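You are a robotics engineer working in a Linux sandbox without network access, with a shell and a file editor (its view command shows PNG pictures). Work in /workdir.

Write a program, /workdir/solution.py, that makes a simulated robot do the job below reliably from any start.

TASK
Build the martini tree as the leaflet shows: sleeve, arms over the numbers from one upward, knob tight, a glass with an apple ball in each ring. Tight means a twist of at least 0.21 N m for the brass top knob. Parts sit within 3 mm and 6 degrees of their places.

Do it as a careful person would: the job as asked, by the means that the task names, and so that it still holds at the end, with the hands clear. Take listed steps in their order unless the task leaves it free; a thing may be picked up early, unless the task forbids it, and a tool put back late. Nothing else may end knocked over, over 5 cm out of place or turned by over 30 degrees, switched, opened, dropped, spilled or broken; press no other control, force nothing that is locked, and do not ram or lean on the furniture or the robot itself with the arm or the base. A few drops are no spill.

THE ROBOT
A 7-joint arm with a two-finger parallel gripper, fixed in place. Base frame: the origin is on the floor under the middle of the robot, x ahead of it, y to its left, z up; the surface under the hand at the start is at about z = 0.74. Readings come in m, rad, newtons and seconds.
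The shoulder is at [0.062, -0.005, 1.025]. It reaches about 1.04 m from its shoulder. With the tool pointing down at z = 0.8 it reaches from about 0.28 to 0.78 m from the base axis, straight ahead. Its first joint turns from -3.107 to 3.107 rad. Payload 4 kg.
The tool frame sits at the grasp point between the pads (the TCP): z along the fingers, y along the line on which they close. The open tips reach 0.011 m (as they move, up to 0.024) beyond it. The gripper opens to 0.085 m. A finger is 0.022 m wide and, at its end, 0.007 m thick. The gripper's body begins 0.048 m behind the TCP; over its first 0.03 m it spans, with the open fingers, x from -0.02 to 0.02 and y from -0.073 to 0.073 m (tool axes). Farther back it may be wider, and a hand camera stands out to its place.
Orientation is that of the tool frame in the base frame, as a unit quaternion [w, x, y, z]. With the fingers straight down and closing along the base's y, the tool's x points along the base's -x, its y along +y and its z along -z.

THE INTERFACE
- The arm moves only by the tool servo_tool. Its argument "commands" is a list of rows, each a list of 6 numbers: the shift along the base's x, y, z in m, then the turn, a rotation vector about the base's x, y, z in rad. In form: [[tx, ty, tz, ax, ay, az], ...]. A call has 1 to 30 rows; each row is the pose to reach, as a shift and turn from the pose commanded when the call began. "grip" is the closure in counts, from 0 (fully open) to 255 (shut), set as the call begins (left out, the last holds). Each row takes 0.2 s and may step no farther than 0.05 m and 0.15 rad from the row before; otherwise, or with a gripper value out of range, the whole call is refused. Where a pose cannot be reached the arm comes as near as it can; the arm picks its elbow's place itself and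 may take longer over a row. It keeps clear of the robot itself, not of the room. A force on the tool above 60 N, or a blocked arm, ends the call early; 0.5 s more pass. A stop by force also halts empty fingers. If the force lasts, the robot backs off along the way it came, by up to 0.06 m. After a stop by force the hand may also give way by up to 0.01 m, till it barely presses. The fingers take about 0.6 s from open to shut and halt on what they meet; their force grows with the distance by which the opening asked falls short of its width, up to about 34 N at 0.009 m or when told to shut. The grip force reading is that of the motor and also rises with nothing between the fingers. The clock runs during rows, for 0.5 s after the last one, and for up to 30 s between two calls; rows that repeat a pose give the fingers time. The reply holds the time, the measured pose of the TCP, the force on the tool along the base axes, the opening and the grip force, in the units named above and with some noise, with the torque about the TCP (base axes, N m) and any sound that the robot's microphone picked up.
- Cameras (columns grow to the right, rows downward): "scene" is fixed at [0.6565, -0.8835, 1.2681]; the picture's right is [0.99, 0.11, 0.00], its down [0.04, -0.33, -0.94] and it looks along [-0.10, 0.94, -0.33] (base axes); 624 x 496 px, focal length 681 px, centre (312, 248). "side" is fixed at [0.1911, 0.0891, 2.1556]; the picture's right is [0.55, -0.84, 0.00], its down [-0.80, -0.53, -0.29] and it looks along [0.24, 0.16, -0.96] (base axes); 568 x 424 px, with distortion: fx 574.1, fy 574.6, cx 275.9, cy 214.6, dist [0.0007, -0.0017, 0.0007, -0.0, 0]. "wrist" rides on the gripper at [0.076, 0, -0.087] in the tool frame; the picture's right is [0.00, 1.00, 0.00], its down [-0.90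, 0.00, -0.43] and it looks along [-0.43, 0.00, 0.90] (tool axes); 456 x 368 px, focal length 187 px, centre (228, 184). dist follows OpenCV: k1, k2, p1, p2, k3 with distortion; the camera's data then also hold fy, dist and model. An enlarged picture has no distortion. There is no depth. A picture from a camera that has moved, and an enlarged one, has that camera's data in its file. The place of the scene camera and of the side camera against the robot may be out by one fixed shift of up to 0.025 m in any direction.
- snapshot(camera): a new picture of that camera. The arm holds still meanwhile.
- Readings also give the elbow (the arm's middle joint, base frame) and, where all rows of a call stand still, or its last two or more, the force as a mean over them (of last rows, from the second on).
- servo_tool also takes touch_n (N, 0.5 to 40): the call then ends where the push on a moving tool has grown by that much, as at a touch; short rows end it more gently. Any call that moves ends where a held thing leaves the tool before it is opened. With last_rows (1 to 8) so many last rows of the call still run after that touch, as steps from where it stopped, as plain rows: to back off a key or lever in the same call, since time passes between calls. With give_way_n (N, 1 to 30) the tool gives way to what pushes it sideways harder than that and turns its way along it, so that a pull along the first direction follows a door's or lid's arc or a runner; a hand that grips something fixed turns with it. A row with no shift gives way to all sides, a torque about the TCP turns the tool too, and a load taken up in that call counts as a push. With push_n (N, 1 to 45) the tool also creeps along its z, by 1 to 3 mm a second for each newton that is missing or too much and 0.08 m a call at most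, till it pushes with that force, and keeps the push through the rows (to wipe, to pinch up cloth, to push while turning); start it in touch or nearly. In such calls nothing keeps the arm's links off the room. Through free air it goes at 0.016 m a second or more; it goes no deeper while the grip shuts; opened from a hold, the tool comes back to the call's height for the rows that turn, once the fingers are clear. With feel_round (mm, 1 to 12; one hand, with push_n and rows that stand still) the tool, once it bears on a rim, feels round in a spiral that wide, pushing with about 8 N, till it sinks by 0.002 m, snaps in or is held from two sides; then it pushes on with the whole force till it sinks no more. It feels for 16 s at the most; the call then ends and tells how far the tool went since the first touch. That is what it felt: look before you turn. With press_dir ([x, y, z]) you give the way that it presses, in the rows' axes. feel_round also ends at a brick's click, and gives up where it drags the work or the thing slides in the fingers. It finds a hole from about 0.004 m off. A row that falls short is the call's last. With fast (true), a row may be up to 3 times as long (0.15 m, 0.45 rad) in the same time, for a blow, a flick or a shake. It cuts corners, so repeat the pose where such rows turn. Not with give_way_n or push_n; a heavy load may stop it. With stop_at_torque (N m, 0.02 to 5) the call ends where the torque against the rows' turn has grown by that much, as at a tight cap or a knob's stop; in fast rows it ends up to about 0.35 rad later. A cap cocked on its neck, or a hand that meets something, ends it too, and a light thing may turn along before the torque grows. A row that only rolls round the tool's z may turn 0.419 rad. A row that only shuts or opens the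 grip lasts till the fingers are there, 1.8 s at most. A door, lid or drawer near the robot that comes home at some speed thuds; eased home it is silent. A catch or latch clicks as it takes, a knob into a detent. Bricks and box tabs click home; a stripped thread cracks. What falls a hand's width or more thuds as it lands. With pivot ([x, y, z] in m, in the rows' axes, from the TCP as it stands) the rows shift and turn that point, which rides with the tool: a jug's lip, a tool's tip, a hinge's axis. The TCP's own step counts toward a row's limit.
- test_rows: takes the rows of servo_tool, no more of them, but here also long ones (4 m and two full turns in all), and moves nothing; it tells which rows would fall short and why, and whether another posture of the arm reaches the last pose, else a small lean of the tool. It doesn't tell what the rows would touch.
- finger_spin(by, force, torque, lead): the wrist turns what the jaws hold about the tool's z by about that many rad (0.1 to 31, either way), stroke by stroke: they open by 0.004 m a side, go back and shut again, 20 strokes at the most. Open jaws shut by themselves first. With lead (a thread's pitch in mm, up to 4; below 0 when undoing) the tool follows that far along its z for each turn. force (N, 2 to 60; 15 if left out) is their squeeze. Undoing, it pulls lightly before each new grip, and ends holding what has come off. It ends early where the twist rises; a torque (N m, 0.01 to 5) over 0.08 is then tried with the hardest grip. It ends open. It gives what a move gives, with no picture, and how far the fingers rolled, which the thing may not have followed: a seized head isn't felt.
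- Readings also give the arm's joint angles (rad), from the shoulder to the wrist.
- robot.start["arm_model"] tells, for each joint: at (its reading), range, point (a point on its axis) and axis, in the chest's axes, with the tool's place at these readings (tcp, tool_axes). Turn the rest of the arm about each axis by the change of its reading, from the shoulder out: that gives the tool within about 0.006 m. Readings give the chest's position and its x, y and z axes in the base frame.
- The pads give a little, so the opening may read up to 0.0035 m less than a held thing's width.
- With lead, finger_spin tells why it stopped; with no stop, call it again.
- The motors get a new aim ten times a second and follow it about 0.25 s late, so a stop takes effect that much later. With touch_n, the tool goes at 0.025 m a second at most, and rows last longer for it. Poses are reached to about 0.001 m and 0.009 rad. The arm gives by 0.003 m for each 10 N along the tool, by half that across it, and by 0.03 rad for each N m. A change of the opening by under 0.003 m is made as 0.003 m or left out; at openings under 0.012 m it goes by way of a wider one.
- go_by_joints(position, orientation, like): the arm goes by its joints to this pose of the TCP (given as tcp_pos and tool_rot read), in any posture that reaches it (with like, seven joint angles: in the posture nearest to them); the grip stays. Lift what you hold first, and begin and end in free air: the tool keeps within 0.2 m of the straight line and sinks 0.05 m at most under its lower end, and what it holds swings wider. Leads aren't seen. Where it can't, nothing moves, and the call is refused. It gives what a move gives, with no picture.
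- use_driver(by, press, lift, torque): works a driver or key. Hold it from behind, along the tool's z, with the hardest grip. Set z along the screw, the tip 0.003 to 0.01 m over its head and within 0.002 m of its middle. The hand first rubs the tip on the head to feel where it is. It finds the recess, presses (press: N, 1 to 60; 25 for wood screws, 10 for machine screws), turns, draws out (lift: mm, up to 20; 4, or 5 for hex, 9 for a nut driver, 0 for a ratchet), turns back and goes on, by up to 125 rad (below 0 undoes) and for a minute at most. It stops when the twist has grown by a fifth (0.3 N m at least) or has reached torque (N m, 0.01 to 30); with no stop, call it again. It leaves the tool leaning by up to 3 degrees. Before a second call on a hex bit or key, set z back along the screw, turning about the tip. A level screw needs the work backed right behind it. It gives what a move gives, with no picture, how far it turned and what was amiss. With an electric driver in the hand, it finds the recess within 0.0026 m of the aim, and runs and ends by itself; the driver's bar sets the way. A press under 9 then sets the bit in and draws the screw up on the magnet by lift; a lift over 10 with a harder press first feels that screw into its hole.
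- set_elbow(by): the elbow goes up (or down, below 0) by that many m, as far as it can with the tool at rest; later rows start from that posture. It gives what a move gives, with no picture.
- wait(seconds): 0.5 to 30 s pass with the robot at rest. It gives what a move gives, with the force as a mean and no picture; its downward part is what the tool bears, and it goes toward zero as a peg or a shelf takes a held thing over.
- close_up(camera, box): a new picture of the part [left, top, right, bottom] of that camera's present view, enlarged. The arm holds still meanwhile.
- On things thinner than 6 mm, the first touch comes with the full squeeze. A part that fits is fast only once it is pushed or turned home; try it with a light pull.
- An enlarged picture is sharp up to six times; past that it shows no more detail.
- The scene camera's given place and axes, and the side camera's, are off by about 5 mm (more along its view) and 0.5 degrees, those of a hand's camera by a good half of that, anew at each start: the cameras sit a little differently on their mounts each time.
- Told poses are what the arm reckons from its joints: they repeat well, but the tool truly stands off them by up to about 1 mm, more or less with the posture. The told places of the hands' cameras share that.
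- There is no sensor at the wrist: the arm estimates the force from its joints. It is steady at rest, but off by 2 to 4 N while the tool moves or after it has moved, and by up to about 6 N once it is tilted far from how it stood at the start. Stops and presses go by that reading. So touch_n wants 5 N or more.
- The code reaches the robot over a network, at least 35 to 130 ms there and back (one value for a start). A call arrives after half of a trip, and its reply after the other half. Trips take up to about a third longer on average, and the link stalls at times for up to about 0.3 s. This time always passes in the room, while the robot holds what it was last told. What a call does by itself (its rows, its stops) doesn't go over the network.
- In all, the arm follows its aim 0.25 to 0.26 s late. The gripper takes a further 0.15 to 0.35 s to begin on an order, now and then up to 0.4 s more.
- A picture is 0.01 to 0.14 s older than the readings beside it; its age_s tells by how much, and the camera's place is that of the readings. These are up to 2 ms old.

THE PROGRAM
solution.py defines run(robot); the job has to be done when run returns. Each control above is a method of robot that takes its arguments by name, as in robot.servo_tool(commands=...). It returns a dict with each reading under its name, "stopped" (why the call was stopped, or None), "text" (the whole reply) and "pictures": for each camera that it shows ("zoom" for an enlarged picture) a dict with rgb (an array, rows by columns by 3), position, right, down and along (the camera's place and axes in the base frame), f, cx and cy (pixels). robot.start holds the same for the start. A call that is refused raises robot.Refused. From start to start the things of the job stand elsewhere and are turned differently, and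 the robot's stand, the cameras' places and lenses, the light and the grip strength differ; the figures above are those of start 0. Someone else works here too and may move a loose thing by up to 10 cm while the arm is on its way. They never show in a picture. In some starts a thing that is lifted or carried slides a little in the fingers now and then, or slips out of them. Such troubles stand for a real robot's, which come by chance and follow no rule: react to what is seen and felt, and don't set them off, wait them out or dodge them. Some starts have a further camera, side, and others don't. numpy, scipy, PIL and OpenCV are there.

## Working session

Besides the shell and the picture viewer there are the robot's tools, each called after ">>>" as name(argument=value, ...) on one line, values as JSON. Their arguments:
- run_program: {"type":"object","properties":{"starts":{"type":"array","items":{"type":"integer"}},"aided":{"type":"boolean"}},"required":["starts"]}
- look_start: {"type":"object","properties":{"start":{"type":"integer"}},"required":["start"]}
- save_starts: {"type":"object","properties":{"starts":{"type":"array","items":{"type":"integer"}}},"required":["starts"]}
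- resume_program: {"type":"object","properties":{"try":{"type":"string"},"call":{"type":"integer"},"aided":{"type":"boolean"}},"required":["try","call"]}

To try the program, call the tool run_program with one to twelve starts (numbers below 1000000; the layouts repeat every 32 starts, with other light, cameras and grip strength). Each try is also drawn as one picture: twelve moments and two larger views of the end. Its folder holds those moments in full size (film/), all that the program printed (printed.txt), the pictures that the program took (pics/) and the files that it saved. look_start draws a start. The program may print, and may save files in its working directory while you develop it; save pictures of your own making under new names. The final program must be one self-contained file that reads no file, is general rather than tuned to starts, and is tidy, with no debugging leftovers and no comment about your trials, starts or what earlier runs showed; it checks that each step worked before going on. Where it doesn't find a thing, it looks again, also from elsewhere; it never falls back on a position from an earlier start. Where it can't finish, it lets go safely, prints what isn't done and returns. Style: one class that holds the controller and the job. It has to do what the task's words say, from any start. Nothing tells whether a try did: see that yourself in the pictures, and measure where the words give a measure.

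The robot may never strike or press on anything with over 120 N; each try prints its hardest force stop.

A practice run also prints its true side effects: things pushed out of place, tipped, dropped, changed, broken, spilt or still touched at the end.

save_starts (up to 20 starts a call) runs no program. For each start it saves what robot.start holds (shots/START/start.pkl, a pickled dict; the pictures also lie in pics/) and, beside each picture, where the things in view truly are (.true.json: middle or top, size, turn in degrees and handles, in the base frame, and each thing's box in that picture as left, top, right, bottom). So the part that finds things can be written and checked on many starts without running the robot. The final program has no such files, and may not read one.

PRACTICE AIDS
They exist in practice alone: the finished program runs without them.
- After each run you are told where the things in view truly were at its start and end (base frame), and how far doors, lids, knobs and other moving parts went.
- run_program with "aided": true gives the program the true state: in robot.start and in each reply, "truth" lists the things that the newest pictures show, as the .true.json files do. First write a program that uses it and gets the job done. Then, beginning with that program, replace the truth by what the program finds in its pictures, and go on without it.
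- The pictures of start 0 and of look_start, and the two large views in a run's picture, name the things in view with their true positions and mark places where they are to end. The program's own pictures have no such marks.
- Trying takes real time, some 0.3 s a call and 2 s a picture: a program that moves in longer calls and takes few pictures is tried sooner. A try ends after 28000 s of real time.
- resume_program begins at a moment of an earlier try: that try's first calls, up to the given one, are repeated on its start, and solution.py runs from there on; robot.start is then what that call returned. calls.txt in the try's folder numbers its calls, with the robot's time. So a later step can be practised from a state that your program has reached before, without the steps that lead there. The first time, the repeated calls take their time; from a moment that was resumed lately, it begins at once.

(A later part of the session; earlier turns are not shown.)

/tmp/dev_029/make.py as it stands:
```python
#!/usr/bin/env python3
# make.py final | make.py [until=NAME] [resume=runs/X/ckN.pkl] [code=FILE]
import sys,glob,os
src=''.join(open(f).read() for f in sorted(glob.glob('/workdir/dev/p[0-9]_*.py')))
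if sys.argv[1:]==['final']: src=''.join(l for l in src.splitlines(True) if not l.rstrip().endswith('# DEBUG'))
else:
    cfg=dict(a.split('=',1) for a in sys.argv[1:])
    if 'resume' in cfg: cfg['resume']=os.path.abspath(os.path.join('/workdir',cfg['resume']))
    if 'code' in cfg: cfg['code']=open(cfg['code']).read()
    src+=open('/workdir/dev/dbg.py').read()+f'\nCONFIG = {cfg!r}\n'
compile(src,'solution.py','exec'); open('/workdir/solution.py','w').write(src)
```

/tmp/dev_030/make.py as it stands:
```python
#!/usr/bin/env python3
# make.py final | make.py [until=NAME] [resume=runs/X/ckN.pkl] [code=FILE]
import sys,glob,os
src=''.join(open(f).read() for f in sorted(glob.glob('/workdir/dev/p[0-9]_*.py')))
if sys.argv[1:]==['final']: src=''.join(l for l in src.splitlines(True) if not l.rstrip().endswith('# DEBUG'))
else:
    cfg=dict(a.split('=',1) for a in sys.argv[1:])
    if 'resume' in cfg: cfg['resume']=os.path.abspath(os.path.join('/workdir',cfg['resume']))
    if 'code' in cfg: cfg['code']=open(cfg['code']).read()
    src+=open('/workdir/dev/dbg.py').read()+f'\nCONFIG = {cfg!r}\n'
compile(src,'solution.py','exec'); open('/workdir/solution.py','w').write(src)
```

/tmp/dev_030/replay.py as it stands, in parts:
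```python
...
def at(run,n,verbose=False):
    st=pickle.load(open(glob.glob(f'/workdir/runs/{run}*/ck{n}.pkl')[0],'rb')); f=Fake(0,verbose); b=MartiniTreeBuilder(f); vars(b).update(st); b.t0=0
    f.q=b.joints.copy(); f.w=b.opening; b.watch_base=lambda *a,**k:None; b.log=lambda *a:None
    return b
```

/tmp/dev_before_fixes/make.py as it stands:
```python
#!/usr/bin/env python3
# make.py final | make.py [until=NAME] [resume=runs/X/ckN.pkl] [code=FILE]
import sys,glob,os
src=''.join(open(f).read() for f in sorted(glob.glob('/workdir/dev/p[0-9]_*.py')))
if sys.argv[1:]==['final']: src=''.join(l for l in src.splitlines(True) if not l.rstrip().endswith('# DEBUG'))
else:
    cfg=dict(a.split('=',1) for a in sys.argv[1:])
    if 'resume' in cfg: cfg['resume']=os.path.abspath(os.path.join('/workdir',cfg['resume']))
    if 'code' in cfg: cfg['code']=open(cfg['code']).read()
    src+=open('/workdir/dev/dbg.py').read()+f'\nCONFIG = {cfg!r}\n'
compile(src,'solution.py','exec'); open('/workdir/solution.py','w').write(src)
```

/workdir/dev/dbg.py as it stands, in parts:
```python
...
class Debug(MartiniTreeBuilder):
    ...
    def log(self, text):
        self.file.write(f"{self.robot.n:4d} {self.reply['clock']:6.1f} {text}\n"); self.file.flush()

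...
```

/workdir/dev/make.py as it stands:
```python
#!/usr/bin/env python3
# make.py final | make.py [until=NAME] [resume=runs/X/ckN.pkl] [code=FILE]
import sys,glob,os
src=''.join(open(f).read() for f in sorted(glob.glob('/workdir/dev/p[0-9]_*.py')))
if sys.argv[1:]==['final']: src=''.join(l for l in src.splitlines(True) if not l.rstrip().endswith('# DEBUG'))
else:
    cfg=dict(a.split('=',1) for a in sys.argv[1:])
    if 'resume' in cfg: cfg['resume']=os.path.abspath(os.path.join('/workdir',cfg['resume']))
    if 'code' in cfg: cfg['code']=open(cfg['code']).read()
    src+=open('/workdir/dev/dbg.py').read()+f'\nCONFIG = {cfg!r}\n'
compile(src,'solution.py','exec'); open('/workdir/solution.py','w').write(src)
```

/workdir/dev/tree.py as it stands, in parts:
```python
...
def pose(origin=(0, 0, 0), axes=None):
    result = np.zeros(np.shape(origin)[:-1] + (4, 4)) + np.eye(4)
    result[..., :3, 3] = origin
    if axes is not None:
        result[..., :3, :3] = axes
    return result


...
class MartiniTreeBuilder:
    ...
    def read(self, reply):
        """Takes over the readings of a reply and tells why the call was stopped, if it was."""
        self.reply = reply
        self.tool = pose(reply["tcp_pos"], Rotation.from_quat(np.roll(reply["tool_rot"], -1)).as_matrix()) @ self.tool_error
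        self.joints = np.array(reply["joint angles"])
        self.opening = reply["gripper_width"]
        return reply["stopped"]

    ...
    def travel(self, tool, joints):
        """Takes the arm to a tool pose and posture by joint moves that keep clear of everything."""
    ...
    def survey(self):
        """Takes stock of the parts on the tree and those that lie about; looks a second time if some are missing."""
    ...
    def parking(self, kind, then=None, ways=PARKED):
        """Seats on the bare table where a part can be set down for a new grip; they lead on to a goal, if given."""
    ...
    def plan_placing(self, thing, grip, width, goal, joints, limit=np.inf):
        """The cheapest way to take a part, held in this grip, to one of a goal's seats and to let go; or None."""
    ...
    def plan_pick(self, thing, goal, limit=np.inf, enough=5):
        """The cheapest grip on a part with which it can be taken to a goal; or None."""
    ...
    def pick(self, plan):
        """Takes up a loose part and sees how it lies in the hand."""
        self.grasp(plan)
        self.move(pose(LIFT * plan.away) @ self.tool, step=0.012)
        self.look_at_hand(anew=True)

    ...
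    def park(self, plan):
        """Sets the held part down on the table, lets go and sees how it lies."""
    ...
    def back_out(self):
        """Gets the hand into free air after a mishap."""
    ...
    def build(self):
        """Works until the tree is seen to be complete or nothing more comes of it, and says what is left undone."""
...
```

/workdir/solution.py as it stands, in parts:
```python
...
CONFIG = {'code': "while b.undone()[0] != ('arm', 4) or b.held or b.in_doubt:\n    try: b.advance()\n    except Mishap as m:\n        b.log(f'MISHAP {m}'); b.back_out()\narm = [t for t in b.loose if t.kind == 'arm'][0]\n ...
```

```bash
cd /workdir && export OMP_NUM_THREADS=1 && cat dev/replay.py | head -40; grep -h "STEP flip" runs/034_start*/log.txt; cat > dev/t_a.py <<'EOF'
exec(open('/workdir/dev/replay.py').read())
for run,ck in (('034_start18',277),('034_start16',275),('034_start11',372)):
    b=at(run,ck); arm=[t for t in b.loose if t.kind=='arm'][0]
    for roll,pitch in ((180,-30),(180,-45),(180,-60),(180,60),(180,75),(150,0),(-150,0),(135,0),(-135,0),(120,0),(-120,0)):
        g=b.parking('arm',None,{'arm':[(roll,pitch,18)]}); g.lean=1.4
        p=b.plan_pick(arm,g,enough=1); print(run,roll,pitch,p and round(p.cost,1),flush=True)
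EOF
python dev/t_a.py
```

```text
# exec: load(run, ck) -> builder on the kinematic stand-in
exec(open('/workdir/dev/see.py').read().split("if __name__")[0]); exec(open('/workdir/dev/fake.py').read())
def at(run,n,verbose=False):
    st=pickle.load(open(glob.glob(f'/workdir/runs/{run}*/ck{n}.pkl')[0],'rb')); f=Fake(0,verbose); b=MartiniTreeBuilder(f); vars(b).update(st); b.t0=0
    f.q=b.joints.copy(); f.w=b.opening; b.watch_base=lambda *a,**k:None; b.log=lambda *a:None
    return b
 372  550.8 CHECKPOINT ck372 STEP flip 0 real 484 cpu 127
 275  415.8 CHECKPOINT ck275 STEP flip 0 real 366 cpu 88
 277  417.0 CHECKPOINT ck277 STEP flip 0 real 375 cpu 92
034_start18 180 -30 None
034_start18 180 -45 None
034_start18 180 -60 None
034_start18 180 60 7.7
034_start18 180 75 4.3
034_start18 150 0 None
034_start18 -150 0 None
034_start18 135 0 None
034_start18 -135 0 None
034_start18 120 0 None
034_start18 -120 0 None
034_start16 180 -30 None
034_start16 180 -45 None
034_start16 180 -60 None
034_start16 180 60 None
034_start16 180 75 5.1
034_start16 150 0 None
034_start16 -150 0 None
034_start16 135 0 None
034_start16 -135 0 None
034_start16 120 0 None
034_start16 -120 0 None
034_start11 180 -30 None
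034_start11 180 -45 None
034_start11 180 -60 None
034_start11 180 60 None
034_start11 180 75 5.2
034_start11 150 0 None
034_start11 -150 0 None
034_start11 135 0 None
034_start11 -135 0 None
034_start11 120 0 None
034_start11 -120 0 None
```

```bash
cd /workdir && export OMP_NUM_THREADS=1 && cat > /tmp/c_flip.py <<'EOF'
arm = [t for t in b.loose if t.kind == 'arm'][0]
g = b.parking('arm', None, {'arm': [(180, 75, 18)]}); g.lean = 1.4
plan = b.plan_pick(arm, g)
b.pick(plan)
p = b.plan_placing(b.held, b.held.grip, b.held.width, g, b.joints) or plan.placing
b.travel(p.path[0], p.joints[0]); b.way_out = b.tool
try: b.park(p)
except Mishap as m:
    b.log(f'MISHAP {m}'); b.back_out()
b.in_doubt = True
CONFIG['until'] = 'knob 0'
b.build()
EOF
python dev/make.py code=/tmp/c_flip.py resume=runs/034_start18/ck277.pkl
```

```text
(no output)
```

>>> resume_program(try="034_start18", call=277, aided=true)

```text
start 18: the program ran to its end; ended at 442 s after 17 calls; force stops 0; side effects: none; picture: runs/035_start18/film.png
truly, at the start (base frame, m): martini tree base middle [0.453, 0.334, 0.858], turned 66.0 degrees; long brass sleeve middle [0.433, 0.556, 0.754], turned -86.0 degrees; brass tree arm middle [0.113, 0.427, 0.762], turned 134.0 degrees; tasting glass middle [0.669, 0.238, 0.79], turned -49.0 degrees; apple ball middle [0.524, 0.008, 0.759], turned 120.0 degrees; brass tree arm middle [0.158, 0.469, 0.762], turned 134.0 degrees; tasting glass middle [0.605, 0.183, 0.79], turned -49.0 degrees; apple ball middle [0.552, 0.045, 0.759], turned 159.0 degrees; brass tree arm middle [0.203, 0.512, 0.762], turned 134.0 degrees; tasting glass middle [0.541, 0.127, 0.79], turned -49.0 degrees; apple ball middle [0.601, -0.048, 0.751], turned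 -136.0 degrees; brass tree arm middle [0.248, 0.555, 0.762], turned 134.0 degrees; tasting glass middle [0.819, 0.113, 0.763], turned -144.0 degrees; apple ball middle [0.609, 0.096, 0.759], turned 111.0 degrees; brass tree arm middle [0.333, 0.639, 0.76], turned -152.0 degrees; tasting glass middle [0.664, 0.115, 0.79], turned -49.0 degrees
truly, at the end (base frame, m): martini tree base middle [0.453, 0.334, 0.858], turned 66.0 degrees; long brass sleeve middle [0.453, 0.334, 0.789], turned 120.0 degrees; brass tree arm middle [0.406, 0.324, 0.921], turned -168.0 degrees; tasting glass middle [0.669, 0.238, 0.79], turned -49.0 degrees; apple ball middle [0.524, 0.008, 0.759], turned 120.0 degrees; brass tree arm middle [0.155, 0.454, 0.768], turned 128.0 degrees; tasting glass middle [0.605, 0.183, 0.79], turned -49.0 degrees; apple ball middle [0.552, 0.045, 0.759], turned 159.0 degrees; brass tree arm middle [0.429, 0.375, 0.894], turned 120.0 degrees; tasting glass middle [0.541, 0.127, 0.79], turned -49.0 degrees; apple ball middle [0.601, -0.048, 0.751], turned -136.0 degrees; brass tree arm middle [0.484, 0.369, 0.866], turned 48.0 degrees; tasting glass middle [0.819, 0.113, 0.763], turned -144.0 degrees; apple ball middle [0.609, 0.096, 0.759], turned 111.0 degrees; brass tree arm middle [0.496, 0.315, 0.838], turned -24.0 degrees; tasting glass middle [0.664, 0.115, 0.79], turned -49.0 degrees
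pose(LIFT * plan.away) @ self.tool, step=0.012)
    ~~~~~~~~~^^^^^^^^^^^^^^^^^^^^^^^^^^^^^^^^^^^^^^^^^^^^^^^^
  File "solution.py", line 969, in move
    raise Mishap(self.reply["stopped"])
<run_path>.Mishap: stopped in row 6: the held thing left the tool; the commanded pose is now the measured one

real 18 cpu 2 calls 293
```

```bash
cd /workdir && dev/lg 035_start18 270 600 220 | grep -v WATCH | cut -c1-230; python dev/see.py 035_start18 1-99
```

```text
 277 414.6 PICK arm at [157. 467.9 755.1] cost 4.3 lean 36 to turn
 284 432.2 sv [0. 0. 0. 0. 0. 0.] {'grip': 138} -> p[196.6 427.5 862.9] F[0.3 1.1 2.7] w38.7/0
 287 433.0 SEE 42 arm 0.82 d[-1.3 0.5 -0.3] r[0. 0.2 0.1] at[188.4 433.8 746.9] tilt 0.4
 288 433.0 sv [ -1. 0. -55.2 -3.9 4.6 2.8] {'touch_n': 8} -> p[196.5 427.1 807.8] F[-1.5 2. 1.5] w38.7/0
 290 436.7 SEE 43 arm 0.83 d[ 0.2 0.1 -0. ] r[-0. -0. -0.] at[188.6 434. 746.9] tilt 0.4
 291 436.7 sv [ -0.2 0.2 -25. 1.3 1.4 0.6] {'touch_n': 8} -> p[195.6 427.2 783. ] F[0.3 0.7 2.3] w38.7/0
 292 439.1 sv [0. 0. 0. 0. 0. 0.] {'grip': 255} -> p[195.8 427.3 783.1] F[-0.3 1. 1.8] w27.6/21
 293 440.5 sv [ 0.2 0.1 80.2 -4.5 4.7 -0.4] {} -> p[195.5 427.1 848.7] F[-1.3 0.4 0. ] w0.0/17 STOP row 6: the held thing left the tool; the commanded pose is now the measured one
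 293 442.2 Traceback (most recent call last):
 293 442.2 TRUTH [["base", [0.453, 0.334, 0.858], 66.0, 0, [0.74, 0.977]], ["sleeve", [0.453, 0.334, 0.789], 120.0, 180, [0.754, 0.824]], ["arm", [0.406, 0.324, 0.921], -168.0, 2, [0.906, 0.937]], ["glass", [0.669, 0.238Traceback (most recent call last):
  File "/workdir/dev/see.py", line 17, in <module>
    mont([overlay(v,scale=sc,label=f'{n} {v.kind} {v.score:.2f}') for n in ns for v in [seen(run,n)]],cols)
                                                                                        ~~~~^^^^^^^
  File "/workdir/dev/see.py", line 6, in seen
    d=pickle.load(open(glob.glob(f'/workdir/runs/{run}'+('/' if os.path.isdir(f'/workdir/runs/{run}') else '*/')+(f'see{int(n):03d}' if str(n).isdigit() else n)+'.pkl')[0],'rb')); d['image']=cv2.imdecode(d['image'],1).astype(np.float32); v=Record(**d); v.edges,v.noise=edge_field(v.image); v.planes=None
                       ~~~~~~~~~~~~~~~~~~~~~~~~~~~~~~~~~~~~~~~~~~~~~~~~~~~~~~~~~~~~~~~~~~~~~~~~~~~~~~~~~~~~~~~~~~~~~~~~~~~~~~~~~~~~~~~~~~~~~~~~~~~~~~~~~~~~~~~~~~~~~~~~~^^^
IndexError: list index out of range
```

```bash
cd /workdir && export OMP_NUM_THREADS=1 && cat > /tmp/c_flip.py <<'EOF'
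for attempt in range(4):
    try:
        if b.in_doubt: b.survey()
        arm = [t for t in b.loose if t.kind == 'arm'][0]
        if arm.pose[2, 2] < -0.5: break
        g = b.parking('arm', None, {'arm': [(180, 75, 18), (180, 60, 18)]}); g.lean = 1.4
        plan = b.plan_pick(arm, g)
        if not plan: break
        b.pick(plan)
        p = b.plan_placing(b.held, b.held.grip, b.held.width, g, b.joints) or plan.placing
        b.travel(p.path[0], p.joints[0]); b.way_out = b.tool
        b.park(p)
    except Mishap as m:
        b.log(f'MISHAP {m}'); b.back_out()
    b.in_doubt = True
b.setbacks = 0
CONFIG['until'] = 'knob 0'
b.build()
EOF
python dev/make.py code=/tmp/c_flip.py resume=runs/034_start16/ck275.pkl
```

```text
(no output)
```

>>> resume_program(try="034_start16", call=275, aided=true)

```text
start 16: the program ran to its end; ended at 1502 s after 735 calls; force stops 0; side effects: none; picture: runs/036_start16/film.png
truly, at the start (base frame, m): martini tree base middle [0.488, -0.044, 0.858], turned -132.0 degrees; long brass sleeve middle [0.592, 0.097, 0.783], turned 149.0 degrees; brass tree arm middle [0.305, 0.156, 0.762], turned 90.0 degrees; tasting glass middle [0.577, -0.336, 0.79], turned -7.0 degrees; apple ball middle [0.308, -0.249, 0.751], turned 64.0 degrees; brass tree arm middle [0.393, 0.213, 0.762], turned 90.0 degrees; tasting glass middle [0.499, -0.29, 0.79], turned -91.0 degrees; apple ball middle [0.395, -0.419, 0.759], turned 148.0 degrees; brass tree arm middle [0.455, 0.213, 0.762], turned 90.0 degrees; tasting glass middle [0.414, -0.288, 0.79], turned -91.0 degrees; apple ball middle [0.429, -0.345, 0.759], turned 136.0 degrees; brass tree arm middle [0.517, 0.213, 0.762], turned 90.0 degrees; tasting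 glass middle [0.679, -0.419, 0.782], turned -157.0 degrees; apple ball middle [0.3, -0.409, 0.751], turned -14.0 degrees; brass tree arm middle [0.649, 0.226, 0.759], turned 1.0 degrees; tasting glass middle [0.497, -0.38, 0.79], turned -91.0 degrees
truly, at the end (base frame, m): martini tree base middle [0.488, -0.044, 0.858], turned -132.0 degrees; long brass sleeve middle [0.488, -0.044, 0.789], turned 138.0 degrees; brass tree arm middle [0.453, -0.012, 0.838], turned 138.0 degrees; tasting glass middle [0.577, -0.336, 0.79], turned -7.0 degrees; apple ball middle [0.308, -0.249, 0.751], turned 64.0 degrees; brass tree arm middle [0.508, 0.0, 0.949], turned 66.0 degrees; tasting glass middle [0.499, -0.29, 0.79], turned -91.0 degrees; apple ball middle [0.395, -0.419, 0.759], turned 148.0 degrees; brass tree arm middle [0.535, -0.048, 0.922], turned -6.0 degrees; tasting glass middle [0.414, -0.288, 0.79], turned -91.0 degrees; apple ball middle [0.429, -0.345, 0.759], turned 136.0 degrees; brass tree arm middle [0.447, -0.068, 0.866], turned -149.0 degrees; tasting glass middle [0.679, -0.419, 0.782], turned -157.0 degrees; apple ball middle [0.3, -0.409, 0.751], turned -14.0 degrees; brass tree arm middle [0.499, -0.09, 0.894], turned -77.0 degrees; tasting glass middle [0.497, -0.38, 0.79], turned -91.0 degrees
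Trying again: stopped in row 2: the arm was blocked (hand on something outside).
Trying again: the arm has slid in the fingers.
Trying again: the arm does not go in.
Trying again: found no place for the arm.
Trying again: stopped in row 6: the arm was blocked (hand on something outside).
Trying again: cannot make out the arm in the hand.
Trying again: cannot make out the arm in the hand.
Trying again: found no place for the arm.
Trying again: stopped in row 2: the arm was blocked (hand on something outside).
Trying again: the arm has slid in the fingers.
Trying again: the arm does not go in.
Trying again: found no place for the arm.
Trying again: stopped in row 2: the arm was blocked (hand on something outside).
string>", line 18, in <module>
  File "solution.py", line 1845, in build
    self.advance()
    ~~~~~~~~~~~~^^
  File "solution.py", line 1950, in advance
    if step == CONFIG.get('until'): raise SystemError('until')
                                    ^^^^^^^^^^^^^^^^^^^^^^^^^^
SystemError: until

real 986 cpu 300 calls 997
```

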